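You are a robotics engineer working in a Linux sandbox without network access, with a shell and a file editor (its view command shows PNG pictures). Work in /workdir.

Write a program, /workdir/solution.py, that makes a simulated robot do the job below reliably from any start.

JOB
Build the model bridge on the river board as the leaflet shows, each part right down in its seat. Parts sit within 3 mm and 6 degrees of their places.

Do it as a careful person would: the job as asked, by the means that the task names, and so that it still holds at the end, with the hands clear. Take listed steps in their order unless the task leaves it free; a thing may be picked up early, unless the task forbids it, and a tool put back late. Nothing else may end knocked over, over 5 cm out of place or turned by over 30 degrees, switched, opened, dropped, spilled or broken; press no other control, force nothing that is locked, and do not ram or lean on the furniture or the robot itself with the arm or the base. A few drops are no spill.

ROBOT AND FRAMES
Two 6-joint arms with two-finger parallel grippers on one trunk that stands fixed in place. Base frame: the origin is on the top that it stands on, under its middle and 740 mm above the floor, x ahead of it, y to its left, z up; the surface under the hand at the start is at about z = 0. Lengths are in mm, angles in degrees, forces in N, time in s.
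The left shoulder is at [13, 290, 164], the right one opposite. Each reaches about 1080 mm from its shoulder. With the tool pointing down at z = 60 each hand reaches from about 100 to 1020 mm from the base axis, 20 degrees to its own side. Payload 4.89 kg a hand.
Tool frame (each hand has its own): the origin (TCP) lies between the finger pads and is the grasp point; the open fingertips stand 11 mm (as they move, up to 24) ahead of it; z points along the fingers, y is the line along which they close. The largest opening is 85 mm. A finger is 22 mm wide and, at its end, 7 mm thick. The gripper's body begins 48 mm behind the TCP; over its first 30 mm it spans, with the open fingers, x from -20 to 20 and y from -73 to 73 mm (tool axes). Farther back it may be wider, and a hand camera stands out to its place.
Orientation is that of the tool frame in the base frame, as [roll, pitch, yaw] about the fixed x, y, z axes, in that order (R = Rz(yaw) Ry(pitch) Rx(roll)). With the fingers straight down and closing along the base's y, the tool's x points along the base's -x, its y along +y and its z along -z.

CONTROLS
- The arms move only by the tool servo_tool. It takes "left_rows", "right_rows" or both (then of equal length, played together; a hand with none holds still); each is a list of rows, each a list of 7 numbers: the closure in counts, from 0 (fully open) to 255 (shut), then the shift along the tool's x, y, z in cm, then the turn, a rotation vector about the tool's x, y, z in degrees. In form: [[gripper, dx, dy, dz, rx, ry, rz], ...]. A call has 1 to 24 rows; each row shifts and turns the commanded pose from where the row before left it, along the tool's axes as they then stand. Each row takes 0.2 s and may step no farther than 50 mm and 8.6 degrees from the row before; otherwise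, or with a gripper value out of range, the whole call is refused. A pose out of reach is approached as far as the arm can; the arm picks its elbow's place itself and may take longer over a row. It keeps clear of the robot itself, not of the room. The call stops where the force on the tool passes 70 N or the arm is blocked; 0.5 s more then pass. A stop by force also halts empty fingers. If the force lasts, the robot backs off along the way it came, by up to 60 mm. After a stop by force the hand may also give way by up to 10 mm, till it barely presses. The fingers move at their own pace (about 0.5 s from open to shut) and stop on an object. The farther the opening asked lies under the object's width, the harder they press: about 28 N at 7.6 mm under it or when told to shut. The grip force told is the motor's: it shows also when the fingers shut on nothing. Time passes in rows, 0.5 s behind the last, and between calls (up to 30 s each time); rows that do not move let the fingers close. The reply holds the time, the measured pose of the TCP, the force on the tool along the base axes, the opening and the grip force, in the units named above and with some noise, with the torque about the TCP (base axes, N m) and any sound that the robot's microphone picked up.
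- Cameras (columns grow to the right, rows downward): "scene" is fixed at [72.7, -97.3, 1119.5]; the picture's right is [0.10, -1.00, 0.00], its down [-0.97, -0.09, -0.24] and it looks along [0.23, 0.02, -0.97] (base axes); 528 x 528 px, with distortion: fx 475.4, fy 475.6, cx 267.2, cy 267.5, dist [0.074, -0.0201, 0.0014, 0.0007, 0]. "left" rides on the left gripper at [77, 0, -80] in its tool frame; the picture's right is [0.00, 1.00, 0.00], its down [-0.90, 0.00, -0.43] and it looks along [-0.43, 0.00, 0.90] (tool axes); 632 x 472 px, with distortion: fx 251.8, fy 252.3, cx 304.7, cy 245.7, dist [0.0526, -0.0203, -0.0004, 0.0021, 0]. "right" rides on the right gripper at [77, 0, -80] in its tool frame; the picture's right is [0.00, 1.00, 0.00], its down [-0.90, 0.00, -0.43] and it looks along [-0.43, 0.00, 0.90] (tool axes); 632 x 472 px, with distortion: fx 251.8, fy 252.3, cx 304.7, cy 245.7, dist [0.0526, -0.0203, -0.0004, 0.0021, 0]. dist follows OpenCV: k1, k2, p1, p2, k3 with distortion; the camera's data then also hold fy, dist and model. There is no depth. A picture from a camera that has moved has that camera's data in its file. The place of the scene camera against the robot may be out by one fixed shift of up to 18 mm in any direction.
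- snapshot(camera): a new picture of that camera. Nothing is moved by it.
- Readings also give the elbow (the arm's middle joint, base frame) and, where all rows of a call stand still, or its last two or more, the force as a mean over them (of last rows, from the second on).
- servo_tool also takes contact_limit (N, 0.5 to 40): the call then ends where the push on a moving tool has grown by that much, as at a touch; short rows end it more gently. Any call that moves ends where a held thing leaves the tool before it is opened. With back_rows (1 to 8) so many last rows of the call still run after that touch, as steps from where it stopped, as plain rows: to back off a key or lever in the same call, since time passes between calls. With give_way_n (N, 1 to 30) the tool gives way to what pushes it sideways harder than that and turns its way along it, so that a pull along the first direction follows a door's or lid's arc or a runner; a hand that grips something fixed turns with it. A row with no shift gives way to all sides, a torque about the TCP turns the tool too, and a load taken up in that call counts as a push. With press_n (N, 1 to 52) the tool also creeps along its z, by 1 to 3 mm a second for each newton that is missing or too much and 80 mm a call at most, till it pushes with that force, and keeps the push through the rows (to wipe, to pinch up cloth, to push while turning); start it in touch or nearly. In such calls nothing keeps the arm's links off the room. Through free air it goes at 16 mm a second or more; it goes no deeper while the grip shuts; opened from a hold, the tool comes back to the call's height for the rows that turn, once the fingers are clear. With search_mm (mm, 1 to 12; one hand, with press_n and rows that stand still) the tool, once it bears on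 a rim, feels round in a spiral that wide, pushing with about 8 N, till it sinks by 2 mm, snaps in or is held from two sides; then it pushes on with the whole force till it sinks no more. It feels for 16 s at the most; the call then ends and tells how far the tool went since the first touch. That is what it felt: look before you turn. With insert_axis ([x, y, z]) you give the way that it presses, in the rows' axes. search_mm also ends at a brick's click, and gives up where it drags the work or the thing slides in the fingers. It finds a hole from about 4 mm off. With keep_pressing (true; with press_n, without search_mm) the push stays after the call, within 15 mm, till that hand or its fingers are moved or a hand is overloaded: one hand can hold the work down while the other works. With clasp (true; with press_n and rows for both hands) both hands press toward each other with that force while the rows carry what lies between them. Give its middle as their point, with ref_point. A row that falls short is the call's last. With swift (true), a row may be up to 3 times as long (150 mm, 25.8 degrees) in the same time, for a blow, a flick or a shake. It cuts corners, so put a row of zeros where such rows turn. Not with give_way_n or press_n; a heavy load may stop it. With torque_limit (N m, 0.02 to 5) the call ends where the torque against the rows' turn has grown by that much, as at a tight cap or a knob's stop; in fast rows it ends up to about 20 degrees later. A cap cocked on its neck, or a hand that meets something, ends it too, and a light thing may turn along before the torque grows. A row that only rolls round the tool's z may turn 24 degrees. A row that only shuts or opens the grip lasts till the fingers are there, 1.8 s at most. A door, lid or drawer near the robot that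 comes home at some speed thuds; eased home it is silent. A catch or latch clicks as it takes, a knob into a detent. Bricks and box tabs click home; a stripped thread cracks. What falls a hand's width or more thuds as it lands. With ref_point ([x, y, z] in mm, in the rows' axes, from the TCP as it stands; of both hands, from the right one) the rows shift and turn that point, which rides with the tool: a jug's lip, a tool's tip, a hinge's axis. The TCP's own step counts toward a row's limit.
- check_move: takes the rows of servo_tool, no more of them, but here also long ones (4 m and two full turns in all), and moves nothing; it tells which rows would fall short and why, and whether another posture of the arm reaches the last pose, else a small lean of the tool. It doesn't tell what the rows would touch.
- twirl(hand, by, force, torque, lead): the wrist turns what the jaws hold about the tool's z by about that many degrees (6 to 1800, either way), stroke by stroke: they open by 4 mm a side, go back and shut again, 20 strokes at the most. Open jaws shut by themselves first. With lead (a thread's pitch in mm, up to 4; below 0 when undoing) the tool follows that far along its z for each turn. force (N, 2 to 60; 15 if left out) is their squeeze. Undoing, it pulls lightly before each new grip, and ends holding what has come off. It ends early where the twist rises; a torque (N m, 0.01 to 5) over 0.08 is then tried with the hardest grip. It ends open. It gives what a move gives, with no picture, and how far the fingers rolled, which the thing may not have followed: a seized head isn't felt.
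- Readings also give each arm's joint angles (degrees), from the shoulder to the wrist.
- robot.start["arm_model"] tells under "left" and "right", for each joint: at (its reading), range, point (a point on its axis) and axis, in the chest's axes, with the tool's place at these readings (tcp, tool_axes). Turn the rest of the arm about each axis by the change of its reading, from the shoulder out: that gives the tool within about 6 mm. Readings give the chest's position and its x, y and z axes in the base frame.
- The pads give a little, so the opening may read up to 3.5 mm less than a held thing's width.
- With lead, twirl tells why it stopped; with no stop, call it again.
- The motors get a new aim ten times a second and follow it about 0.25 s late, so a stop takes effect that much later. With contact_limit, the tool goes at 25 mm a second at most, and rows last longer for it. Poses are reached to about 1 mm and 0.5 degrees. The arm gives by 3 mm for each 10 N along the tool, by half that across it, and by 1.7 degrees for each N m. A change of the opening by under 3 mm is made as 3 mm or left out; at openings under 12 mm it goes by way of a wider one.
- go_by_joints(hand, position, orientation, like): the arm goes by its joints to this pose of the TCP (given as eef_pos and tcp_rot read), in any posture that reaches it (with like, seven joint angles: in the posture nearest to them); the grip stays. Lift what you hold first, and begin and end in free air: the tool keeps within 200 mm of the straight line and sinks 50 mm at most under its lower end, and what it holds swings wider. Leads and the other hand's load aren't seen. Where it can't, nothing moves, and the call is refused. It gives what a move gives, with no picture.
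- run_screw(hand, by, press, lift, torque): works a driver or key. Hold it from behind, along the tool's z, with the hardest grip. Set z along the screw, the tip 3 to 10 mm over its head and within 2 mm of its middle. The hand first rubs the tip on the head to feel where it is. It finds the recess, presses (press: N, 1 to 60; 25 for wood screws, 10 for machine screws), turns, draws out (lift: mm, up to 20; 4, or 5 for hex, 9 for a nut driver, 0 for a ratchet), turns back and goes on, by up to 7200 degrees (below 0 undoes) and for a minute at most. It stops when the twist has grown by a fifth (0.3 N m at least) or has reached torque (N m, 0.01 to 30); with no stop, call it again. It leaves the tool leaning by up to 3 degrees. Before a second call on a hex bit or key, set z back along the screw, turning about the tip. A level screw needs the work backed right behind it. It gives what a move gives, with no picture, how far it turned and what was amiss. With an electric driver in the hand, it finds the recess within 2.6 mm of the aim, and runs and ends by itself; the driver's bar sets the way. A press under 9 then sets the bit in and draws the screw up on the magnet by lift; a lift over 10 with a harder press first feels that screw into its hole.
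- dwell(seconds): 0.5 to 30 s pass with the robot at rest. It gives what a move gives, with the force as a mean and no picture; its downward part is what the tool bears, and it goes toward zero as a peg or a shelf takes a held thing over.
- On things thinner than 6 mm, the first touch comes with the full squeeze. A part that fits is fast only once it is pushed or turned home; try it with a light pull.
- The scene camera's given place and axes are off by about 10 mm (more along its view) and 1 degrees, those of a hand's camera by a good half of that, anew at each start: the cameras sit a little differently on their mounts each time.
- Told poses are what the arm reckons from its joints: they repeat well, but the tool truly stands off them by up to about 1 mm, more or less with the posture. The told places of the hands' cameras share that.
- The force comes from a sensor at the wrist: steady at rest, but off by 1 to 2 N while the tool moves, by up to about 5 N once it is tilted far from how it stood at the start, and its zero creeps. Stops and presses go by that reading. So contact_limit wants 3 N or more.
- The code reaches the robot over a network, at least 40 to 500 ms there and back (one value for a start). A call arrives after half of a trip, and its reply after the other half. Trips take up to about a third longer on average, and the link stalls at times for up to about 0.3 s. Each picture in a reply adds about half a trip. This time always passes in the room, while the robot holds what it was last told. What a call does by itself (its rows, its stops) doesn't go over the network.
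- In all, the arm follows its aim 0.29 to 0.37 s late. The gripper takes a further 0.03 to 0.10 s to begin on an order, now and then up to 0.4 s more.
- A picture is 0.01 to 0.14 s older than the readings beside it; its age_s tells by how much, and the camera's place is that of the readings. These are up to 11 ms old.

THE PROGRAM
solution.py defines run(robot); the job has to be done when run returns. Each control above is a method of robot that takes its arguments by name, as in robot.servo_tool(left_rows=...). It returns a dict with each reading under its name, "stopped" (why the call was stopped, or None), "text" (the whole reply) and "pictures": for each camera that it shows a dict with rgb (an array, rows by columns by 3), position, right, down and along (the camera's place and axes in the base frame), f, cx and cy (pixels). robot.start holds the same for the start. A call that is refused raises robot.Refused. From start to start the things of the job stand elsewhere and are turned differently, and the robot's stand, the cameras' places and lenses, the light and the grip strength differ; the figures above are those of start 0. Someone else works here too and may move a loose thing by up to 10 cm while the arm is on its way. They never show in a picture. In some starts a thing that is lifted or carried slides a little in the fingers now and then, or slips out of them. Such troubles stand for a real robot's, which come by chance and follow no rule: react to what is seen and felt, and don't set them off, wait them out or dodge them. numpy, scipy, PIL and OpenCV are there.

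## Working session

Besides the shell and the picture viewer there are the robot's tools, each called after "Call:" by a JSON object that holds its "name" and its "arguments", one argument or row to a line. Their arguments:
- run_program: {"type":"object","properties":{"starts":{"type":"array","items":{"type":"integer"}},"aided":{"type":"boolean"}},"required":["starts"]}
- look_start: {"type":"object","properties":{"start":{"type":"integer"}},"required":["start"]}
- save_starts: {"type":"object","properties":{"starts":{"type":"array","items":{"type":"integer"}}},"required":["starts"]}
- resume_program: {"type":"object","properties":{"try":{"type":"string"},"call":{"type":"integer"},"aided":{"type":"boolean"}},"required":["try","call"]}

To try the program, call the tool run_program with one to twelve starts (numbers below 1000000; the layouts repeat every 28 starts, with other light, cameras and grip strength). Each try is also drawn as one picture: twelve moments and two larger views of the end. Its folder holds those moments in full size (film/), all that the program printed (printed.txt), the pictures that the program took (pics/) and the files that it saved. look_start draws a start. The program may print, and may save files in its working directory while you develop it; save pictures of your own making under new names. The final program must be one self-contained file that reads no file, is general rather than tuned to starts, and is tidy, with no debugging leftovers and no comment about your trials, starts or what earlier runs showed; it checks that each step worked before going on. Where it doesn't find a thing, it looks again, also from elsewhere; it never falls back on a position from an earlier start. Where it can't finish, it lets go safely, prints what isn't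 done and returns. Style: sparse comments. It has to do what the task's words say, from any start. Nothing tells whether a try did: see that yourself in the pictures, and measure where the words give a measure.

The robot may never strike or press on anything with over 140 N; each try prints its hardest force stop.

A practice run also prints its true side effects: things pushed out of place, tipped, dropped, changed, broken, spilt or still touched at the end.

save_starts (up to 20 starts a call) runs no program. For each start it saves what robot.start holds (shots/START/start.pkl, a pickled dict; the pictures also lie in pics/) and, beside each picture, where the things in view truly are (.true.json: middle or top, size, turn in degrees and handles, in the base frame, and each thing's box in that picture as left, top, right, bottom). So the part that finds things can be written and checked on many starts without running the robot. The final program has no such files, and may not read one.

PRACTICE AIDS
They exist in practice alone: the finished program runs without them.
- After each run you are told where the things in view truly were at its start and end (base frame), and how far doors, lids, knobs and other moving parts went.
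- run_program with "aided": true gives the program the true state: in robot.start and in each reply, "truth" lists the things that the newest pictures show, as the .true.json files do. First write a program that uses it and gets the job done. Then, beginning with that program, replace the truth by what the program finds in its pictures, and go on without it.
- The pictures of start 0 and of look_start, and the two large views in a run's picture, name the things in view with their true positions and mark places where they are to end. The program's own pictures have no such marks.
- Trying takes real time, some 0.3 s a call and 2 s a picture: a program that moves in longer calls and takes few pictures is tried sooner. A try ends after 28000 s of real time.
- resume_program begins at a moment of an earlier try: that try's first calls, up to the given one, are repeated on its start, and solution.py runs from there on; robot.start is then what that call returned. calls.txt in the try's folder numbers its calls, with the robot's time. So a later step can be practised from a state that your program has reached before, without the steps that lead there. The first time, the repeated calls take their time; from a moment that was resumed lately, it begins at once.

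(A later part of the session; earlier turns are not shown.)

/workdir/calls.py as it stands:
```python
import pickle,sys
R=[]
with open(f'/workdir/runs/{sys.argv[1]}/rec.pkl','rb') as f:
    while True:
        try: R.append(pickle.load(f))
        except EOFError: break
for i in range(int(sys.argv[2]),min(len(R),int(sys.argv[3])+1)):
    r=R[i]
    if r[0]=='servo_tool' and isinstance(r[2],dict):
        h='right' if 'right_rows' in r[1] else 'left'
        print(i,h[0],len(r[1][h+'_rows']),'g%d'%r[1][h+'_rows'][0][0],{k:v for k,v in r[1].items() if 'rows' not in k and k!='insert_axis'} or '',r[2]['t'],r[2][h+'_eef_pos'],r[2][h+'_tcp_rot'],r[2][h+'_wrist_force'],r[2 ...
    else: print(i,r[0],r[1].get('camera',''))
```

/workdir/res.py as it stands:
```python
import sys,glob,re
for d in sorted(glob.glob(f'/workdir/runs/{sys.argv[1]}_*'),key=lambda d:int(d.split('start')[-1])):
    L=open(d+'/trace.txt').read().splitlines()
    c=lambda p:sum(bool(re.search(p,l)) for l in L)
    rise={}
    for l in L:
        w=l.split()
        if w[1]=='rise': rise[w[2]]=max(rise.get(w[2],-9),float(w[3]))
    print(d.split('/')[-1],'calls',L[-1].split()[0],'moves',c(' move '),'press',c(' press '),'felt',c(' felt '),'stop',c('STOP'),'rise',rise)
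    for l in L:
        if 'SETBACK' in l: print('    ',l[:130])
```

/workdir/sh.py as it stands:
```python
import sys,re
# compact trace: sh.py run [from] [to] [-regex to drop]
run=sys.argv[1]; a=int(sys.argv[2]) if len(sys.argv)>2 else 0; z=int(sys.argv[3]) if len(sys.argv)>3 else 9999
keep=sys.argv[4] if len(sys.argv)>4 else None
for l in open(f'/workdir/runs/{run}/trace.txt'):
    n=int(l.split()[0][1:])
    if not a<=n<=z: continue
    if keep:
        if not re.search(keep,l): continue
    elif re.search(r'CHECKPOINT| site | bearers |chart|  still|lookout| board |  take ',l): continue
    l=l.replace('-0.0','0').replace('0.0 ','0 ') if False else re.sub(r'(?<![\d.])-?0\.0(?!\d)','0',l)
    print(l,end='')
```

```bash
cd /workdir; export OMP_NUM_THREADS=1 OPENBLAS_NUM_THREADS=1; python res.py 042 2>/dev/null | cut -c1-150; n=$(grep "would not go" runs/042_start123/trace.txt | cut -d' ' -f1 | tr -d '#'); python sh.py 042_start123 $((n-85)) $n 'move|took|held|felt|down|slide|right|press|site' | cut -c1-140 | head -44
```

```text
042_start112 calls #276 moves 10 press 10 felt 0 stop 0 rise {'pier': 1.47, 'deck': 0.24, 'truss': -0.01, 'beam': 1.92, 'ramp': 2.13}
042_start113 calls #363 moves 13 press 10 felt 1 stop 2 rise {'pier': 1.97, 'deck': 0.13, 'truss': 1.32, 'beam': 1.14, 'ramp': 2.37}
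     #233 SETBACK the ramp slipped out of the right hand 441.20 [242.5 -71.1 78.7]
     #314 SETBACK the ramp slipped out of the right hand 598.70 [239.5 -201.4 49.0]
     #317 SETBACK the right hand was stopped: stopped in row 1 (right hand): the held thing left the tool; the commanded pose is now th
042_start114 calls #294 moves 11 press 11 felt 1 stop 0 rise {'pier': 1.2, 'deck': 0.27, 'truss': 0.83, 'beam': 2.11, 'ramp': 2.79}
042_start115 calls #274 moves 10 press 10 felt 0 stop 0 rise {'pier': 1.18, 'deck': 0.24, 'truss': 0.11, 'beam': 2.92, 'ramp': 2.06}
042_start116 calls #308 moves 11 press 10 felt 1 stop 1 rise {'pier': 1.42, 'deck': 0.08, 'truss': 1.57, 'beam': 1.44, 'ramp': 2.0}
     #95 SETBACK the deck slipped out of the left hand 178.80 [277.7 449.2 33.3]
042_start117 calls #287 moves 12 press 10 felt 0 stop 0 rise {'pier': 0.27, 'deck': 0.12, 'truss': 0.09, 'beam': 2.2, 'ramp': 3.68}
042_start118 calls #313 moves 11 press 11 felt 2 stop 1 rise {'pier': 0.94, 'deck': 0.16, 'truss': 0.42, 'beam': 2.21, 'ramp': 2.13}
     #93 SETBACK the deck slipped out of the right hand 141.10 [275.2 402.2 32.9]
042_start119 calls #284 moves 10 press 11 felt 2 stop 0 rise {'pier': 1.34, 'deck': 0.13, 'truss': 0.17, 'beam': 1.96, 'ramp': 2.22}
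042_start120 calls #323 moves 11 press 11 felt 2 stop 1 rise {'pier': 1.91, 'deck': 0.58, 'truss': -0.09, 'beam': 2.24, 'ramp': 1.79}
     #105 SETBACK the deck slipped out of the left hand 153.80 [370.9 347.1 74.0]
042_start121 calls #346 moves 12 press 11 felt 2 stop 2 rise {'pier': 1.68, 'deck': 0.25, 'truss': 2.07, 'beam': 1.54, 'ramp': 3.23}
     #66 SETBACK the pier slipped out of the left hand 128.70 [320.8 28.2 120.2]
     #132 SETBACK the deck slipped out of the left hand 243.80 [325.6 456.5 108.1]
042_start122 calls #312 moves 12 press 11 felt 1 stop 0 rise {'pier': 2.18, 'deck': 3.4, 'truss': 1.73, 'beam': 1.93, 'ramp': 2.58}
     #110 SETBACK unseated deck
042_start123 calls #404 moves 15 press 16 felt 8 stop 0 rise {'pier': 1.11, 'deck': 0.29, 'truss': 0.09, 'beam': 0.62, 'ramp': 1.96}
     #319 SETBACK the ramp would not go into its seat 506.40 None
#240 took False 44.00 [-1.4 0.3 0.2 0.2 0.1 0.3] [-0.2 -0.6 0.9]
#245  held 201 0.41 15.30 [0 0.4 -0.6 -0.8 0 0.2] 0.71 59.21 [1.6 0.2 -5.2 -0.4 -1.0 0.3]
#245  site 130 0.78 [-2.1 1.9 -0.4 -0.3 -0.2 0]
#249  felt [0.1 -1.3 1.7 0.2 -0.3 0.1] [-1.5 -2.8 13.7]
#252  held 209 0.67 53.87 [-0.6 0 -0.7 0 0 0] 0.67 52.76 [-0.9 0.1 -0.4 0 0 0]
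#252  site 274 0.75 [0.3 0 0.2 0.3 -0.1 0]
#254  down [1.6 -1.7 12.3 -6.1 -3.7 -0.2] [-0.7 0.6 -1.2] False
#255  slide [1.6 -1.8 12.3 -6.1 -3.7 -0.2] [-0.4 0.4 -1.3] False
#256  right [3.3 -3.4 5.5 -0.2 0.3 0] [-5.0 3.0 7.9] False
#257  press [3.3 -3.5 5.5 -0.3 0.3 0] [-1.3 2.9 7.4] False
#261  felt [0.3 -0.4 -1.0 0.1 -0.1 -0.2] [-1.9 -0.9 14.3]
#264  held 207 0.66 52.01 [-0.1 0 -0.5 0 0 0.1] 0.68 53.62 [-0.9 0.1 0.1 -0.1 0 0]
#264  site 150 0.81 [0.2 0.3 0 -0.1 0.1 0]
#266  down [2.2 -1.8 11.3 -5.8 -3.8 -0.1] [0.2 0.4 -1.3] False
#267  slide [2.2 -1.9 11.3 -5.8 -3.8 -0.1] [-0.1 0.5 -1.3] False
#268  right [2.2 -2.0 5.5 0.3 0.1 0.2] [-8.2 7.5 9.3] False
#269  press [2.5 -2.3 5.7 0.3 0.1 0.2] [-8.1 7.0 8.6] False
#273  felt [2.0 -1.7 -0.8 0 0.1 0.1] [-1.0 -0.6 14.2]
#276  held 203 0.65 49.95 [-0.7 0.1 0 -0.1 0 -0.1] 0.69 55.47 [-0.8 0 0 -0.2 0 -0.1]
#276  site 144 0.80 [-0.1 -0.3 0.2 -0.2 -0.1 0]
#278  down [1.6 -1.5 13.6 -6.4 -4.2 -0.4] [-0.3 0.5 -1.1] False
#279  slide [1.6 -1.5 13.7 -6.4 -4.2 -0.4] [-0.1 0.3 -1.4] False
#280  right [3.2 -3.3 5.6 -0.2 -0.3 0] [-4.6 3.9 8.2] False
#281  press [3.2 -3.5 5.6 -0.2 -0.3 0] [-2.4 3.8 7.6] False
#285  felt [0.7 -0.1 -0.3 0.3 0.1 0] [-3.0 -2.5 14.2]
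#288  held 203 0.70 57.28 [-0.2 0 0 0.1 0 0] 0.70 57.29 [-0.2 0 0 0.1 0 0]
#288  site 147 0.81 [0.2 0.3 0.2 0 0 0]
#290  down [2.0 -1.3 14.4 -5.9 -3.7 -0.5] [0.4 0.7 -1.7] False
#291  slide [2.0 -1.3 14.4 -5.9 -3.7 -0.5] [0.1 0.3 -1.6] False
#292  right [3.1 -3.4 5.7 0 -0.1 -0.1] [-5.6 3.7 9.4] False
#293  press [3.4 -3.5 5.7 0 -0.2 -0.1] [-5.4 2.2 7.5] False
#297  felt [0.6 -0.5 -0.6 0.3 0.4 0.1] [-2.9 -2.9 14.2]
#300  held 203 0.68 54.53 [-0.2 0 -0.2 0 0 0] 0.68 54.57 [-0.2 0 -0.2 0 0 0]
#300  site 143 0.80 [0 -0.1 -0.2 0 0 0]
#302  down [1.2 -1.2 13.2 -5.7 -3.7 -0.3] [-0.2 0.5 -0.8] False
#303  slide [1.2 -1.2 13.2 -5.7 -3.7 -0.3] [0.2 0.5 -0.9] False
#304  right [2.7 -1.9 3.8 0.4 0.1 -0.2] [-4.6 6.2 7.6] False
#305  press [2.7 -2.0 3.7 0.3 0.2 -0.1] [-4.1 6.9 8.6] False
#310  felt [2.4 -1.1 -1.0 0 -0.2 -0.1] [-3.0 2.5 16.2]
#313  held 202 0.66 51.16 [0.1 0 -0.3 0 0 -0.1] 0.66 51.21 [0.1 0 -0.3 0 0 -0.1]
#313  site 142 0.81 [0 -0.1 -0.2 -0.1 0 0.1]
#315  down [0 -1.5 14.6 -6.1 -3.5 -0.1] [-0.1 1.1 -1.2] False
#316  slide [0 -1.5 14.6 -6.1 -3.5 -0.1] [0 0.8 -1.3] False
#317  right [2.3 -3.9 5.9 -0.2 0 0.3] [-2.9 2.8 8.5] False
```

```bash
cd /workdir && ls && python calls.py 042_start123 245 262 | cut -c1-260
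```

```text
a.txt
an3.py
an4.py
an5.py
an_reach.py
an_reach2.py
b.txt
calls.py
col1.py
col2.py
col3.py
col4.py
dbg.py
dev.py
devtail.py
e.py
e1.py
ed.py
ev.py
geo1.py
geo2.py
geo3.py
held_set.pkl
held_set.py
hs.py
lf.py
load.py
mk.py
mont.py
near.py
near2.py
o2.txt
own.py
pics
replay.py
res.py
rp.py
runs
s1.txt
s2.txt
sh.py
shots
shots.py
simplan.py
solution.py
src
src_v1
src_v2a
src_v2b
src_v2c
src_v2d
src_v2e
src_v2f
src_v2g
src_v2h
src_v2i
st.py
start0
t.png
t0.py
t1.py
t2.py
t3.py
t4.py
t5.py
t6.py
t7.py
t8.py
t9.py
t_a.py
t_dr.py
t_f.py
t_g.py
t_h.py
t_ho.py
t_ho2.py
t_l.py
t_mem.py
t_mot.py
t_pair.py
t_proto.py
t_reach.py
t_surv.py
tr_drop.py
tr_explore.py
tr_flat.py
tr_foot.py
tr_ramp.py
tr_slide.py
tru.py
v
v1.png
vdev.py
why.py
x1.npy
245 snapshot right
246 r 2 g255  398.4 [203.7, -166.5, 90.2] [179.5, 8.9, -89.4] [0.1, 0.0, -0.7] 44.0  
247 r 2 g255  399.6 [197.9, -170.9, 75.0] [179.5, 8.9, -89.4] [-0.2, 0.4, -0.7] 44.0  
248 r 15 g255 {'contact_limit': 3.5} 401.7 [198.2, -170.6, 64.1] [179.5, 9.0, -89.4] [-0.9, 0.1, 1.0] 44.0 stopped in row 8 (ri 
249 r 4 g255 {'press_n': 18} 403.3 [198.6, -170.3, 62.6] [179.4, 9.2, -89.4] [-1.5, -2.5, 18.1] 44.0  
250 r 3 g255  404.7 [196.5, -170.1, 69.6] [179.8, 8.7, -89.4] [0.2, 0.0, -1.5] 44.0  
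251 r 4 g255 {'contact_limit': 6} 406.3 [202.7, -166.3, 68.4] [179.8, 8.7, -89.4] [-0.6, 0.2, -1.0] 44.0  
252 snapshot right
253 r 1 g255  407.6 [201.0, -166.4, 72.9] [-174.5, 12.7, -88.8] [-0.4, -0.1, -1.2] 44.0  
254 r 6 g255 {'contact_limit': 3.5} 409.6 [200.6, -166.4, 69.8] [-174.5, 12.7, -88.7] [-0.6, -0.7, -1.2] 44.0  
255 r 6 g255 {'press_n': 3} 410.6 [200.7, -166.4, 69.8] [-174.5, 12.7, -88.7] [-0.4, -0.4, -1.3] 44.0  
256 r 7 g255 {'press_n': 6} 412.8 [206.6, -161.7, 62.6] [179.5, 8.7, -89.6] [-1.5, -4.1, 4.6] 44.0  
257 r 4 g255 {'press_n': 9} 414.4 [206.6, -161.7, 62.6] [179.6, 8.7, -89.6] [-2.7, -0.8, 6.8] 44.0  
258 r 3 g255  415.8 [206.8, -161.8, 70.6] [179.5, 8.7, -89.7] [-0.4, -0.4, -0.8] 44.0  
259 r 2 g255  417.0 [197.7, -169.0, 77.5] [178.8, 9.0, -89.8] [-0.5, 0.3, -0.8] 44.0  
260 r 15 g255 {'contact_limit': 3.5} 419.5 [198.0, -169.1, 62.9] [178.8, 8.9, -89.9] [0.0, -0.4, 0.1] 44.0 stopped in row 9 (ri 
261 r 4 g255 {'press_n': 18} 421.1 [197.9, -169.1, 62.2] [179.2, 9.1, -89.8] [-1.2, -1.1, 16.1] 44.0  
262 r 3 g255  422.5 [196.8, -169.7, 69.5] [179.2, 9.1, -89.7] [-0.7, 0.1, -1.0] 44.0  
```

```bash
cd /workdir && wc -l src/*.py && cat src/i_job.py
```

```text
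   153 src/a_geom.py
   183 src/b_arm.py
   152 src/c_kit.py
   430 src/d_vision.py
   203 src/e_motion.py
    94 src/f_grips.py
   434 src/g_room.py
   297 src/h_plan.py
   377 src/i_job.py
  2323 total
# ---------------------------------------------------------------- building

# Sideways offsets (along the pads, across them) for one try at a seat after the other.
NUDGES = [(0, 0), (0, 0), (1.5, 0), (-1.5, 0), (0, 1.3), (0, -1.3)]
# Parts without a lead-in go in corner first: pitched and rolled by so much, and so far inside the seat's walls.
LEANS = {TRUSS: (0, 10, 1.5), RAMP: (4, 6, 2.2)}
# How far outward of its seat a part comes to rest on the rim.
RIMS = {PIER: (-30, 0), DECK: (0, 10), TRUSS: (0, -6), BEAM: (-10, 6), RAMP: (4, 6)}


class Builder:
    """Carries out the moves and checks what came of each."""

    def __init__(self, robot):
        self.room = Room()
        self.arms = Arms(robot, self.room)
        self.scout = Scout(robot, self.room, self.arms)
        self.planner = Planner(self.room, self.arms, self.scout)
        self.explored, self.shaken, self.lost = False, False, {}

    def reach(self, move):
        """Hovers over the part and measures its place from there; tells whether the move still holds."""
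        hand, arms, scout, part = move.hand, self.arms, self.scout, move.part
        hover = backed(move.pick(), HOVER)
        arms.set_fingers(hand, move.opening)
        if not (arms.make_way(OTHER[hand], move.course, polite=False) and arms.travel(hand, hover, then=[move.pick()])):
            raise Setback(f"the {hand} hand found no way to the {part.shape.name}")
        view = scout.look(hand)
        scout.locate(view, part)
        scout.take_in(view)
        if part.thing not in self.room.things:
            raise Setback(f"the {part.shape.name} is no longer where it was", (part.shape, part.middle))
        near = np.abs(untwist(inv(hover) @ backed(move.pick(), HOVER))).max() < 8
        return near and self.planner.room_to_take(move, self.room.obstacles(part)) < np.inf

    def take(self, move):
        """Grips the part and lifts it."""
        hand, arms, part, T = move.hand, self.arms, move.part, move.pick()
        arms.opening[hand] = move.opening
        arms.line(hand, backed(T, HOVER - 8))
        touched = arms.line(hand, T, step=6, still=2, contact_limit=8)
        # The pads centre the part and square it up; along them it stays where it stood.
        miss = untwist(inv(arms.measured(hand)) @ T)
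        if not touched:
            arms.grip(hand, move.grip.width)
        trace("took", touched, arms.gap(hand), miss, arms.force(hand))  # dev
        self.room.remove(part)
        if touched or abs(arms.gap(hand) - move.grip.width) > 3.6:
            self.let_go(hand, max(move.opening, arms.gap(hand) + 12))
            raise Setback(f"the {part.shape.name} was not gripped", (part.shape, part.middle))
        load = arms.load[hand] = Load(part.shape, move.grip, part.thing.level is not None)
        load.T = twist(miss * [1, 0, 1, 0, 1, 0]) @ load.T
        if arms.load[OTHER[hand]]:
            self.let_go(OTHER[hand], 85)
        if TRIAL: TRIAL(self, hand, "took")  # dev
        arms.play(hand, move.lifting(arms.aim[hand], load, self.room.obstacles()))

    def let_go(self, hand, opening):
        self.arms.set_fingers(hand, opening)
        self.arms.line(hand, backed(self.arms.aim[hand], HOVER), step=15, still=2)

    def carry(self, move):
        arms, hand, load = self.arms, move.hand, self.arms.load[move.hand]
        stops = move.stops(load, arms.aim[hand], self.room, self.room.obstacles())
        if not any(arms.travel(hand, stop, then=[move.target @ inv(load.T)]) for stop in stops):
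            raise Setback(f"no way was found to carry the {load.shape.name}")

    def pass_on(self, move):
        """Has the other hand take the held part and carry it on; gives that hand's move."""
        arms, onward = self.arms, move.onward
        onward.part.thing.T = arms.measured(move.hand) @ arms.load[move.hand].T
        trace("onward", onward.hand, onward.cost, untwist(onward.part.T), untwist(onward.grip.T), untwist(move.grip.T))  # dev
        self.room.things.append(onward.part.thing)
        arms.set_fingers(onward.hand, onward.opening)
        if not arms.travel(onward.hand, backed(onward.pick(), HOVER), then=[onward.pick()]):
            self.room.remove(onward.part)
            raise Setback(f"the {onward.hand} hand found no way to the other one")
        self.take(onward)
        self.carry(onward)
        return onward

    def drag(self, move):
        """Draws a part along under the fingertips; where it ends up has to be looked for."""
        arms, hand, part, step = self.arms, move.hand, move.part, (move.target - move.part.T)[:3, 3]
        arms.set_fingers(hand, 10)
        if not arms.travel(hand, backed(move.pick(), HOVER), then=[move.pick(), shifted(move.pick(), step)]):
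            raise Setback(f"the {hand} hand found no way to the {part.shape.name}")
        self.room.remove(part)
        self.lost[part.shape], self.shaken = part.middle + step, True
        arms.line(hand, raised(move.pick(), 15))
        arms.line(hand, raised(move.pick(), -8), step=3, contact_limit=3.5)
        for _ in range(legs := int(np.linalg.norm(step) / 50) + 1):
            arms.press_home(hand, 5)
            arms.press(hand, 5, between(arms.aim[hand], shifted(arms.aim[hand], step / legs), 3), 1)
            trace(" dragged", arms.measured(hand)[:3, 3], arms.force(hand))  # dev
        self.let_go(hand, 10)

    def lay_down(self, hand, force):
        """Lowers the held part until it rests on something, presses it flat and lets go of it."""
        arms, load = self.arms, self.arms.load[hand]
        arms.line(hand, raised(arms.aim[hand], -6 - load.shape.lowest(arms.aim[hand] @ load.T)), step=3, contact_limit=3.5)
        arms.press_home(hand, force)
        T = arms.measured(hand) @ load.T
        flat = load.shape.laid(T, 0.0)
        trace("laid", load.shape.name, untwist(T), load.shape.lowest(T))  # dev
        if np.linalg.norm(apply(T - flat, load.shape.middle)) < 10:
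            self.room.add(Thing(load.shape, flat))
        else:
            self.lost[load.shape] = T[:3, 3]
        self.let_go(hand, load.width + 12)

    def shed(self, hand):
        """Frees the hand by laying its part on the table; failing that, on whatever is under it."""
        arms, load, planner = self.arms, self.arms.load[hand], self.planner
        arms.rise(hand, arms.aim[hand][2, 3] + 40)
        part = Part(Thing(load.shape, arms.aim[hand] @ inv(load.grip.T)))
        takes = sorted(planner.lies(0.0, hand, part, load.grip), key=lambda move: move.cost)
        tools = (move.target @ load.grip.T for take in takes for move in itertools.islice(planner.set_downs(take, self.room.obstacles(), []), 10))
        over_table = any(arms.travel(hand, raised(T, 28 - load.shape.lowest(T @ load.T))) for T in tools)
        self.lay_down(hand, 8 if over_table else 2)

    def look_with_load(self, hand, level=False):
        """A picture, and from it the pose of the held part, which may have slid between the pads and, unless level, swung."""
        view, load = self.scout.look(hand), self.arms.load[hand]
        around, guess, closing = solids([self.room.site]), view.tool @ load.T, load.T[1, :3]
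        REC.note(hand, load.shape.name, load.T, self.scout.mounts[hand], self.room.site.T, [(s.name, T) for s, T in self.room.built], level)  # dev

        def fitted(start, along, down, swing, search=0):
            spread = by_axis(closing, 0.3, along, swing, 0.4)
            spread[2] = down
            return Fit([view], load.shape, start, spread, around, search * spread * (spread > 1), held=True)

        # Only on a long part does a slight swing show reliably.
        sway = 1 if load.shape.size.max() > 150 else 0.03
        near = fitted(guess, 0.6, 0.15, sway)
        if level:
            wide = strongest(fitted(T, 4, 0.15, sway, 1.6) for T in load.shape.slides(guess))
        else:
            starts = [turned(guess, angle * view.tool[:3, 1], view.tool[:3, 3]) for angle in range(-30, 31, 6)]
            wide = strongest(fitted(fitted(T, 4, 5, 1, 1.6).T, 2, 3, 3) for T in starts)
        trace(" held", near.count, near.support, near.evidence, untwist(inv(guess) @ near.T), wide.support, wide.evidence, untwist(inv(guess) @ wide.T))  # dev
        better = wide.evidence > max(1.15 * near.evidence, 0) + 3 and wide.support > near.support + (0.05 if level else 0.11)
        slid = better and load.shape.apart(near.T, wide.T) > 1.5
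        fit, load.sure = wide if slid else near, load.sure and (level or not slid)
        load.T = inv(view.tool) @ fit.T
        view.hide(moved(load.shape.solids, fit.T))
        return view

    def measure_site(self, views):
        """Measures the board's place anew; tells whether it is still about there, as far as it shows."""
        site = self.room.site
        fit = Fit(views, site.shape, site.resting(), (3, 3, 1, 0.15, 0.15, 1), self.scout.backdrop(site), (4, 4, 0, 0, 0, 1))
        trace(" site", fit.count, fit.support, untwist(inv(site.T) @ fit.T))  # dev
        if fit.count > 30 and fit.support > 0.4:
            site.T = fit.T
        return fit.count <= 30 or fit.support > 0.4

    def bearing(self, views, shape):
        """The board's frame as the parts stand that are to bear this shape; they have a little play."""
        site = self.room.site
        if not self.measure_site(views):
            self.scout.find_board_again(views[0].hand)
            raise Setback("the board is not where it was")
        if shape not in BEARERS:
            return site.T
        bearers = joined("bearers", [member for member in self.room.built if member[0] is BEARERS[shape]])
        rest = joined("rest", [member for member in site.shape.members if member[0] is not BEARERS[shape]])
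        fit = Fit(views, bearers, site.T, (0.5, 0.5, 0.5, 0.1, 0.1, 0.3), moved(rest.solids, site.T))
        trace(" bearers", fit.count, fit.support, untwist(inv(site.T) @ fit.T))  # dev
        return fit.T

    def outward(self, place):
        """The signs of the directions in a seat's frame that lead away from the middle of the board."""
        return np.where(place[:3, :3].T @ (place - self.room.site.T)[:3, 3] > -2, 1, -1)

    def square_up(self, hand, place):
        """Presses the held part onto the rim of its seat, which levels it and tells how far down it sits between the pads."""
        arms, load = self.arms, self.arms.load[hand]
        rim = place @ pose(*(self.outward(place)[:2] * RIMS[load.shape]), DEPTHS[load.shape])
        arms.line(hand, raised(rim @ inv(load.T), 14), step=10)
        if not arms.line(hand, raised(rim @ inv(load.T), -16), step=2, contact_limit=3.5):
            raise Setback(f"the {load.shape.name} is not in the fingers as it seemed")
        arms.press_home(hand, 18)
        T = arms.measured(hand) @ load.T
        trace(" felt", untwist(inv(rim) @ T), arms.force(hand))  # dev
        load.T, load.sure = inv(arms.measured(hand)) @ raised(T, rim[2, 3] - T[2, 3]), True
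        arms.line(hand, raised(rim @ inv(load.T), 8), step=5)

    def insert(self, hand, place):
        """Lowers the held part into its seat and presses it home; tells whether it is right down."""
        arms, load = self.arms, self.arms.load[hand]
        def show(w): trace(w, untwist(inv(place) @ arms.measured(hand) @ load.T), place[:3, :3].T @ arms.force(hand), bool(arms.reading["stopped"]))  # dev
        depth, (pitch, roll, inside) = DEPTHS[load.shape], LEANS.get(load.shape, (0, 0, 0))
        way = np.sign([pitch, roll, 0]) * self.outward(place)
        corner = pose(*(way * load.shape.size / 2))

        def at(share, aside, height):
            tipped = pose(pitch=share * way[0] * pitch, roll=-share * way[1] * roll)
            return place @ pose(*(way * aside + height * UP)) @ corner @ tipped @ inv(corner) @ inv(load.T)

        arms.line(hand, at(1, -inside, depth + 4))
        arms.line(hand, at(1, -inside, depth - 5 if roll else -1.5), step=1.5 if roll else 2, contact_limit=3.5)
        show(" down")  # dev
        if roll:
            offset = arms.aim[hand] @ inv(at(1, -inside, depth - 2))
            arms.press(hand, 3, [offset @ at(1, aside, depth - 2) for aside in np.linspace(-inside, inside, 4)], 2)
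            show(" slide")  # dev
            offset = arms.aim[hand] @ inv(at(1, 0.7 * inside, depth - 3))
            arms.press(hand, 6, [offset @ at(share, min(0.7, share) * inside, depth - 3) for share in (0.75, 0.5, 0.25, 0)], 3)
            show(" right")  # dev
        arms.press_home(hand, 9)
        show(" press")  # dev
        return (inv(place) @ arms.measured(hand) @ load.T)[2, 3] < 2.2

    def put(self, move):
        """Brings the held part into its seat, by sight and then by feel."""
        hand, arms, load = move.hand, self.arms, self.arms.load[move.hand]
        shape, depth, seat = load.shape, DEPTHS[load.shape], inv(self.room.site.T) @ move.target
        seat = move.seat @ pose(yaw=180 * round(heading(inv(move.seat) @ seat) / 180))
        views = [self.look_with_load(hand)]
        place = self.bearing(views, shape) @ seat
        arms.line(hand, raised(place @ inv(load.T), depth + 30))
        for along, across in NUDGES:
            squared = not load.sure
            if squared:
                self.square_up(hand, place)
            if arms.line(hand, raised(place @ inv(load.T), depth + 7), step=5, still=2, contact_limit=6):
                arms.line(hand, raised(arms.aim[hand], 10), step=5, still=2)
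            place = self.bearing(views + [self.look_with_load(hand, squared)], shape) @ seat
            if load.sure:
                if clearance(place @ inv(load.T), hand_cloud(load.width), bodies([self.room.site])) < 0:
                    raise Setback(f"the {shape.name} has slid too far up between the pads")
                closing = arms.aim[hand][:3, 1]
                if self.insert(hand, shifted(place, along * unit(np.cross(closing, UP)) + across * closing)):
                    return
                # A try may have turned the part in the fingers and nudged the board.
                arms.line(hand, raised(arms.aim[hand], 10), step=4)
                views, load.sure = [], False
        raise Setback(f"the {shape.name} would not go into its seat")

    def looks_seated(self, view, shape, seat):
        """Whether a view shows a part to be right down in its seat; None if it shows too little of it."""
        site, rest = self.room.site, [member for member in self.room.built if member[1] is not seat]
        place, around = site.T @ seat, moved(joined("rest", [(BOARD, pose())] + rest).solids, site.T) + self.scout.backdrop(site)
        near = Fit([view], shape, place, (0.7,) * 6, around)
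        if near.count > 50:
            wide = strongest(Fit([view], shape, T, (4, 4, 5, 5, 5, 3), around, (5, 5, 10, 0, 0, 0)) for T in shape.slides(place))
            trace("SEATED" if seat is self.room.built[-1][1] else "  still", shape.name, near.count, near.support, untwist(inv(place) @ near.T), wide.support, untwist(inv(place) @ wide.T), self.arms.reading["t"])  # dev
            rise = apply(inv(place) @ near.T, shape.hull.points)[:, 2] - shape.hull.points[:, 2]
            trace("  rise", shape.name, rise.max(), rise.min())  # dev
            return bool(near.support > max(0.4, wide.support - 0.12) and np.abs(rise).max() < 3.6)

    def check(self, views):
        """Takes the parts off the list that none of the views shows in their seats, so that they are looked for closely."""
        room = self.room
        verdicts = {(shape, id(seat)): [] for shape, seat in room.built if all(BEARERS.get(other) is not shape for other, _ in room.built)}
        for view in views:
            if not self.measure_site([view]):
                view = self.scout.find_board_again(view.hand)
            for shape, seat in room.built:
                if (shape, id(seat)) in verdicts:
                    verdicts[shape, id(seat)].append(self.looks_seated(view, shape, seat))
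        for shape, seat in room.built:
            seen = verdicts.get((shape, id(seat)), [])
            if False in seen and True not in seen:
                print(f"a {shape.name} does not seem to be in its seat")
                trace("SETBACK unseated", shape.name)  # dev
                room.set_built([member for member in room.built if member[1] is not seat])
                self.lost[shape] = apply(room.site.T @ seat, shape.middle)

    def carry_out(self, move):
        trace("move", move.part.shape.name, move.hand, move.cost, move.pick()[:3, 3], heading(move.pick()) + 180, 180 - lean(move.pick()), move.opening, "to", move.target[:3, 3], move.seat is not None)  # dev
        if not move.grip.width:
            self.drag(move)
        elif self.reach(move):
            self.take(move)
            self.shaken = True
            self.carry(move)
            move = self.pass_on(move) if move.onward else move
            if move.seat is None:
                self.lay_down(move.hand, 5)
                self.shaken = False
            else:
                self.put(move)
                self.room.set_built(self.room.built + [(move.part.shape, move.seat)])
                self.let_go(move.hand, move.grip.width + 8)
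                self.shaken = self.room.step() is None
                self.check([self.scout.look(move.hand)])

    def advance(self, shape):
        """Gets the step of this shape on by one move."""
        room = self.room
        if room.missing(shape):
            self.lost.setdefault(shape, room.site.T[:3, 3])
        while self.lost:
            lost, place = self.lost.popitem()
            if room.missing(lost):
                self.scout.hunt(lost, place)
        for part, seat in itertools.product(room.parts(shape), room.open_seats(shape)):
            if shape.apart(part.T, room.site.T @ seat) < 3.2:
                room.remove(part)
                room.set_built(room.built + [(shape, seat)])
                return
        move = self.planner.next_move(shape)
        if not move:
            self.start_afresh(shape)
            raise Setback(f"no way was found to bring a {shape.name} to its seat")
        try:
            self.carry_out(move)
        except Setback:
            self.planner.failures.append((move, move.target[:3, 3] if self.arms.load[move.hand] else move.part.middle))
            raise

    def start_afresh(self, shape):
        """Takes the hands away and forgets earlier failures or, with none, where the parts of this shape lie."""
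        room, failures = self.room, self.planner.failures
        for part in room.parts(*SEATS):
            if part.thing in room.things and (part.thing.level is None or part.shape is shape and not failures):
                room.things.remove(part.thing)
                self.lost[part.shape] = part.middle
        failures.clear()
        for hand in HANDS:
            any(self.arms.travel(hand, T, polite=True) for T in self.arms.rests[hand][:8])

    def inspect(self):
        """Looks the bridge over from two sides."""
        self.shaken = False
        if self.room.built:
            self.check(itertools.islice(self.scout.looks_round(self.room.site.T[:3, 3], (240, 300)), 2))

    def free_hands(self):
        for hand in HANDS:
            if self.arms.load[hand]:
                self.shed(hand)

    def build(self):
        """Goes on until the bridge stands, or until several rounds in a row have brought it no further."""
        most, idle = 0, 0
        while idle < 12:
            self.arms.link_room = 14.0 if idle < 4 else 4.0
            REC.checkpoint(self)  # dev
            try:
                self.free_hands()
                if not self.explored:
                    self.scout.explore()
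                    self.explored = True
                    continue  # dev
                if self.shaken:
                    self.inspect()
                if self.room.step() is None:
                    return
                self.advance(self.room.step())
            except Setback as setback:
                print(setback)
                trace("SETBACK", setback, self.arms.reading["t"], setback.lost and setback.lost[1])  # dev
                self.lost.update([setback.lost] if setback.lost else [])
                idle += 0.5
            most, idle = max(most, len(self.room.built)), (idle + 0.5) * (len(self.room.built) <= most)

    def finish(self):
        """Lets go, takes the hands away and tells what is left undone."""
        for hand in HANDS:
            with contextlib.suppress(Setback):
                if self.arms.load[hand]:
                    self.lay_down(hand, 2)
            with contextlib.suppress(Setback):
                self.arms.rise(hand, 260)
        undone = [f"{len(seats)} x {shape.name}" for shape in SEATS if (seats := self.room.open_seats(shape))]
        print("Not in place: " + ", ".join(undone) if undone else "The bridge is built.")


def run(robot):
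    robot = REC.wrap(robot)  # dev
    if RESUME: builder = REC.resume(robot); builder.build(); return builder.finish()  # dev
    builder = Builder(robot)
    builder.build()
    builder.finish()
```

```bash
cd /workdir && cat src/e_motion.py && grep -n "ramp" runs/042_start123/trace.txt | head -30
```

```text
# ---------------------------------------------------------------- moving

class Setback(Exception):
    """A step did not work out. lost: the shape that has gone missing, and where it was last known to be."""

    def __init__(self, text, lost=None):
        super().__init__(text)
        self.lost = lost


class Load:
    """A part in a hand: the grip that it was taken with, its pose in the tool's frame, and whether that pose is sure."""

    def __init__(self, shape, grip, sure=True):
        self.shape, self.grip, self.width, self.T, self.sure = shape, grip, grip.width, inv(grip.T), sure


def carried_cloud(load):
    if load:
        return np.r_[hand_cloud(load.width)[::4], apply(load.T, load.shape.cloud[::3]), apply(load.T, load.shape.hull.points)]
    return hand_cloud(85)[::4]


def rest_poses(hand):
    poses = []
    for angle, span, z in itertools.product((10, -15, 35, -40, 60, -80, -120, -160, 90, 120), (400, 300), (380, 500)):
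        a = -SIDE[hand] * angle
        poses.append(tool(*(SHOULDER[hand] + apply(pose(yaw=a), [span, 0, 0]))[:2], z, a))
    return [T for T, slack in zip(poses, Posture(hand, poses).slack()) if slack > 10]


def overhead(hand, T, height):
    """The pose so much higher up; at the end of the arm's reach it lies nearer to the shoulder."""
    poses = [shifted(T, height * UP + step * unit((SHOULDER[hand] - T[:3, 3]) * [1, 1, 0])) for step in range(0, 121, 10)]
    return poses[np.argmax(Posture(hand, poses).reserve > 4)]


def crossings(hand, A, B, wide):
    """Simple ways from A to B: straight, round the shoulder, and by a stop nearer to it or farther out."""
    for span, arc in itertools.product((None, 400, 520, 330)[:1 + 3 * wide], (False, True)):
        stops = [A, B]
        if span:
            half = sweep(hand, A, B, True)
            stops.insert(1, half[(len(half) - 1) // 2].copy())
            stops[1][:2, 3] = SHOULDER[hand][:2] + span * unit(stops[1][:2, 3] - SHOULDER[hand][:2])
        yield stops, arc


class Arms:
    """Plays paths on the arms and keeps track of the commanded poses."""

    def __init__(self, robot, room):
        self.robot, self.reading, self.room = robot, robot.start, room
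        self.aim = {h: self.measured(h) for h in HANDS}
        self.doubt = dict.fromkeys(HANDS, 0.3)
        self.opening, self.load = dict.fromkeys(HANDS, 85), dict.fromkeys(HANDS)
        self.rests, self.link_room, self.refused = {h: rest_poses(h) for h in HANDS}, 14.0, []

    def measured(self, hand):
        return pose(*self.reading[hand + "_eef_pos"], *self.reading[hand + "_tcp_rot"][::-1])

    def gap(self, hand):
        return self.reading[hand + "_finger_gap"]

    def force(self, hand):
        return np.array(self.reading.get(hand + "_mean force") or self.reading[hand + "_wrist_force"], float)

    def rows(self, hand, poses):
        steps = [untwist(inv(a) @ b) * [0.1, 0.1, 0.1, 1, 1, 1] for a, b in zip([self.aim[hand]] + poses, poses)]
        return [[255 - 3 * self.opening[hand], *map(float, step)] for step in steps]

    def play(self, hand, poses=(), still=0, retreating=False, **options):
        """Runs through the poses; tells whether a touch ended the move."""
        path = [T for a, b in itertools.pairwise([self.aim[hand], *poses]) for T in between(a, b, 49, 8.5)]
        poses = path + [path[-1] if path else self.aim[hand]] * still
        for i in range(0, len(poses), 24):
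            chunk, start, load, self.refused = poses[i:i + 24], self.aim[hand], self.load[hand], []
            try:
                self.reading = self.robot.servo_tool(**{hand + "_rows": self.rows(hand, chunk)}, **options)
            except self.robot.Refused as refusal:
                raise Setback(f"a move of the {hand} hand was refused: {refusal}") from None
            stop, end, reached = self.reading["stopped"] or "", chunk[-1], self.measured(hand)
            touched = "as much as was asked" in stop
            if touched:
                way = unit(end[:3, 3] - start[:3, 3])
                self.aim[hand] = shifted(end, way * (way @ (reached - end)[:3, 3]))
            elif "press_n" in options:
                self.aim[hand], self.doubt[hand] = raised(reached, -0.36 * self.force(hand)[2]), 4.0
            elif stop or np.abs(untwist(inv(end) @ reached)).max() > 8:
                self.aim[hand], self.doubt[hand], stop = reached, 4.0, stop or "it fell short"
            else:
                self.aim[hand] = end
            if load and ("left the tool" in stop or self.gap(hand) < load.width - 4):
                self.load[hand] = None
                raise Setback(f"the {load.shape.name} slipped out of the {hand} hand", (load.shape, apply(reached @ load.T, load.shape.middle)))
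            if touched:
                return True
            if stop:
                passed = [start] + chunk
                last = np.argmin([np.linalg.norm(untwist(inv(T) @ reached)) for T in passed])
                if not retreating:
                    self.play(hand, [passed[max(0, last - 1)]], retreating=True)
                raise Setback(f"the {hand} hand was stopped: {stop}")
        if path and still and not options:
            # Resting poses scatter about the commanded one, so their running mean tells where that lies.
            gain = self.doubt[hand] / (self.doubt[hand] + 1)
            self.aim[hand] = self.aim[hand] @ twist(gain * untwist(inv(self.aim[hand]) @ self.measured(hand)))
            self.doubt[hand] = gain + 0.05
        return False

    def line(self, hand, goal, step=30.0, still=0, **options):
        return self.play(hand, between(self.aim[hand], goal, step), still, **options)

    def press(self, hand, force, poses=(), still=4):
        self.play(hand, poses, still, press_n=force, insert_axis=[float(v) for v in -self.aim[hand][2, :3]])

    def press_home(self, hand, force):
        for _ in range(4):
            self.press(hand, force)
            if self.force(hand)[2] > 0.7 * force:
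                return

    def set_fingers(self, hand, opening):
        self.opening[hand] = min(85, opening)
        if opening:
            self.load[hand] = None
        self.play(hand, still=2)

    def grip(self, hand, width):
        """Shuts the fingers; on wide things by steps, since there the tips move forward as well and would strike."""
        for opening in [width + 4, width - 3] * (width > 30) + [0]:
            self.set_fingers(hand, opening)

    def rise(self, hand, height):
        """Goes straight up to this height, or as far toward it as the arm can."""
        poses = [raised(self.aim[hand], dz) for dz in np.arange(0, height - self.aim[hand][2, 3] + 10, 20)]
        if len(poses) > 1:
            slack = Posture(hand, poses).slack()
            slack = np.minimum(slack, Posture(hand, poses).slack_to(Posture(OTHER[hand], self.aim[OTHER[hand]])))
            self.line(hand, poses[np.cumprod(slack >= min(0, slack[0] - 1)).sum() - 1], still=2)

    def reachable(self, hand, poses):
        spaced = [poses[i] for i in np.unique(np.linspace(0, len(poses) - 1, 25).round().astype(int)[1:])]
        question = {hand + "_rows": self.rows(hand, spaced)}
        with contextlib.suppress(self.robot.Refused):
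            if question not in self.refused and "fall short" not in self.robot.check_move(**question)["text"]:
                return True
        self.refused.append(question)
        return False

    def routes(self, hand, start, goal, load, solids):
        """Ways that rise, cross over and come down again, clear of the solids and of the arm itself. Loads stay low."""
        cloud, ends, clutter = carried_cloud(load), Posture(hand, [start, goal], load), [self.room.clutter]
        low = [apply(T, cloud)[:, 2].min() for T in (start, goal)]
        slack = min(0.0, ends.slack().min() - 1)
        link_room = min(self.link_room, link_clearance(Posture(hand, start), solids + clutter)[0] - 2)
        margin = min(12.0, clearance(raised(start, max(0.0, 120 - low[0])), cloud, solids) - 5, clearance(goal, cloud, solids) - 1)

        def ways(level, plain):
            A, B = (overhead(hand, T, level - z) if level > z else T for T, z in zip((start, goal), low))
            ascent = between(start, A, 30) + [A] if A[2, 3] > start[2, 3] + 1 else []
            descent = [B] + between(B, goal, 35) if B[2, 3] > goal[2, 3] else []
            for stops, arc in crossings(hand, A, B, level >= 120) if plain else ((way, False) for way in detours(hand, A, B, load, slack)):
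                onward = [T for a, b in itertools.pairwise(stops) for T in sweep(hand, a, b, arc)] + descent
                posture = Posture(hand, ascent + onward, load)
                if posture.slack().min() >= slack and np.abs(np.diff(posture.roll)).max(initial=0) < 90:
                    if link_clearance(posture, solids + clutter).min() > link_room:
                        dense = [T for a, b in itertools.pairwise([A] + onward) for T in between(a, b, 16, 6)]
                        if clearance(dense, cloud, solids + clutter * (level < 120)) > margin:
                            yield ascent + onward

        found = False
        if link_clearance(Posture(hand, goal), solids + clutter)[0] > link_room:
            for level in [24, 42, 66, 98] * bool(load) + [120, 160, 220, 300]:
                for path in ways(level, True):
                    found = True
                    yield path
            if not found:
                yield from ways(150, False)

    def refuges(self, hand, coming):
        """Poses in which this arm would be clear of the other one's coming postures: the roomy ones first, the present one best."""
        slacks = [(min(p.slack_to(Posture(hand, T)).min() for p in coming), T) for T in [self.aim[hand]] + self.rests[hand]]
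        return [T for slack, T in sorted(slacks, key=lambda pair: pair[0] < 30) if slack > 0]

    def make_way(self, hand, coming, polite=True):
        refuges = self.refuges(hand, coming)
        moves = (T is self.aim[hand] or not self.load[hand] and self.travel(hand, T, polite=polite) for T in refuges[:6])
        return any(moves) or any(T is self.aim[hand] for T in refuges)

    def travel(self, hand, goal, then=(), polite=False):
        """Goes to the goal through free air; the poses in then, which are to follow, have to be open as well.

        A polite move leaves the other arm where it is."""
        other, then, load = OTHER[hand], list(then), self.load[hand]
        for i, path in enumerate(itertools.islice(self.routes(hand, self.aim[hand], goal, load, self.room.obstacles()), 9)):
            posture = Posture(hand, path + then, load)
            slack = posture.slack_to(Posture(other, self.aim[other]))
            if slack.min() < 30 and not polite and i < 3 and self.make_way(other, [posture]) or slack.min() > np.clip(slack[0] - 1, -8, 0):
                if self.reachable(hand, path + then):
                    self.play(hand, path, still=2)
                    return True
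        return False
16:#31 found ramp [191.6 -309.7] -170.44 0.66 0.79 0.75
21:#31 found ramp [292.4 -454.1] 159.54 0.75 0.84 1.00
187:#230   chart ramp right 1.86 True True 37
188:#230 move ramp right 1.86 [281.4 -449.6 34.1] 159.44 10.00 64 to [204.6 -173.6 15.8] True
189:#235 confirm ramp 0.68 0.82 1.00 207 [1.8 1.5 1.6 -0.6 0.2 -0.6]
235:#319 SETBACK the ramp would not go into its seat 506.40 None
237:#326 laid ramp [320.8 -200.6 0.7 -0.8 -0.4 -90.0] -0.16
252:#335   chart ramp right 1.66 True True 30
253:#335 move ramp right 1.66 [320.9 -214.3 33.4] 269.97 0.00 64 to [199.8 146.2 13.9] True
254:#340 confirm ramp 0.62 0.83 1.00 210 [1.0 -0.0 0.1 -0.1 -0.0 -0.1]
266:#365 SEATED ramp 174 0.77 [0.4 0.2 -0.0 0.0 -1.1 0.1] 0.78 [0.5 4.7 -0.2 9.0 -1.3 3.7] 587.60
267:#365   rise ramp 1.07 -1.08
269:#365   chart ramp left 2.38 True True 10
270:#365 move ramp left 2.38 [177.7 -311.6 33.2] 189.56 0.72 64 to [206.1 -173.4 14.7] True
271:#375 confirm ramp 0.56 0.84 0.98 201 [4.3 -0.0 -1.5 -0.7 -0.0 0.6]
282:#396 SEATED ramp 186 0.69 [0.6 -0.6 -0.2 -0.9 -1.3 -0.2] 0.73 [0.2 -3.9 0.2 -7.4 -0.6 -2.6] 645.70
283:#396   rise ramp 1.42 -1.79
292:#401   still ramp 92 0.67 [0.2 0.6 0.4 -0.2 -0.3 -0.3] 0.67 [6.2 1.9 6.1 3.8 -2.5 0.7] 654.40
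293:#401   rise ramp 0.77 0.09
294:#401 SEATED ramp 85 0.71 [1.3 -0.7 -0.6 -0.6 -2.2 0.1] 0.74 [4.6 -1.4 2.8 -2.7 -5.0 -0.3] 654.40
295:#401   rise ramp 1.75 -2.87
303:#404   still ramp 194 0.70 [0.7 0.1 0.5 -0.6 -0.8 -0.4] 0.73 [5.7 -0.2 7.2 -2.8 -1.3 -1.0] 658.30
304:#404   rise ramp 1.44 -0.50
305:#404 SEATED ramp 182 0.80 [0.6 0.2 0.8 0.7 -1.0 0.1] 0.82 [3.5 0.0 6.9 2.0 -1.9 0.5] 658.30
306:#404   rise ramp 1.96 -0.42
```

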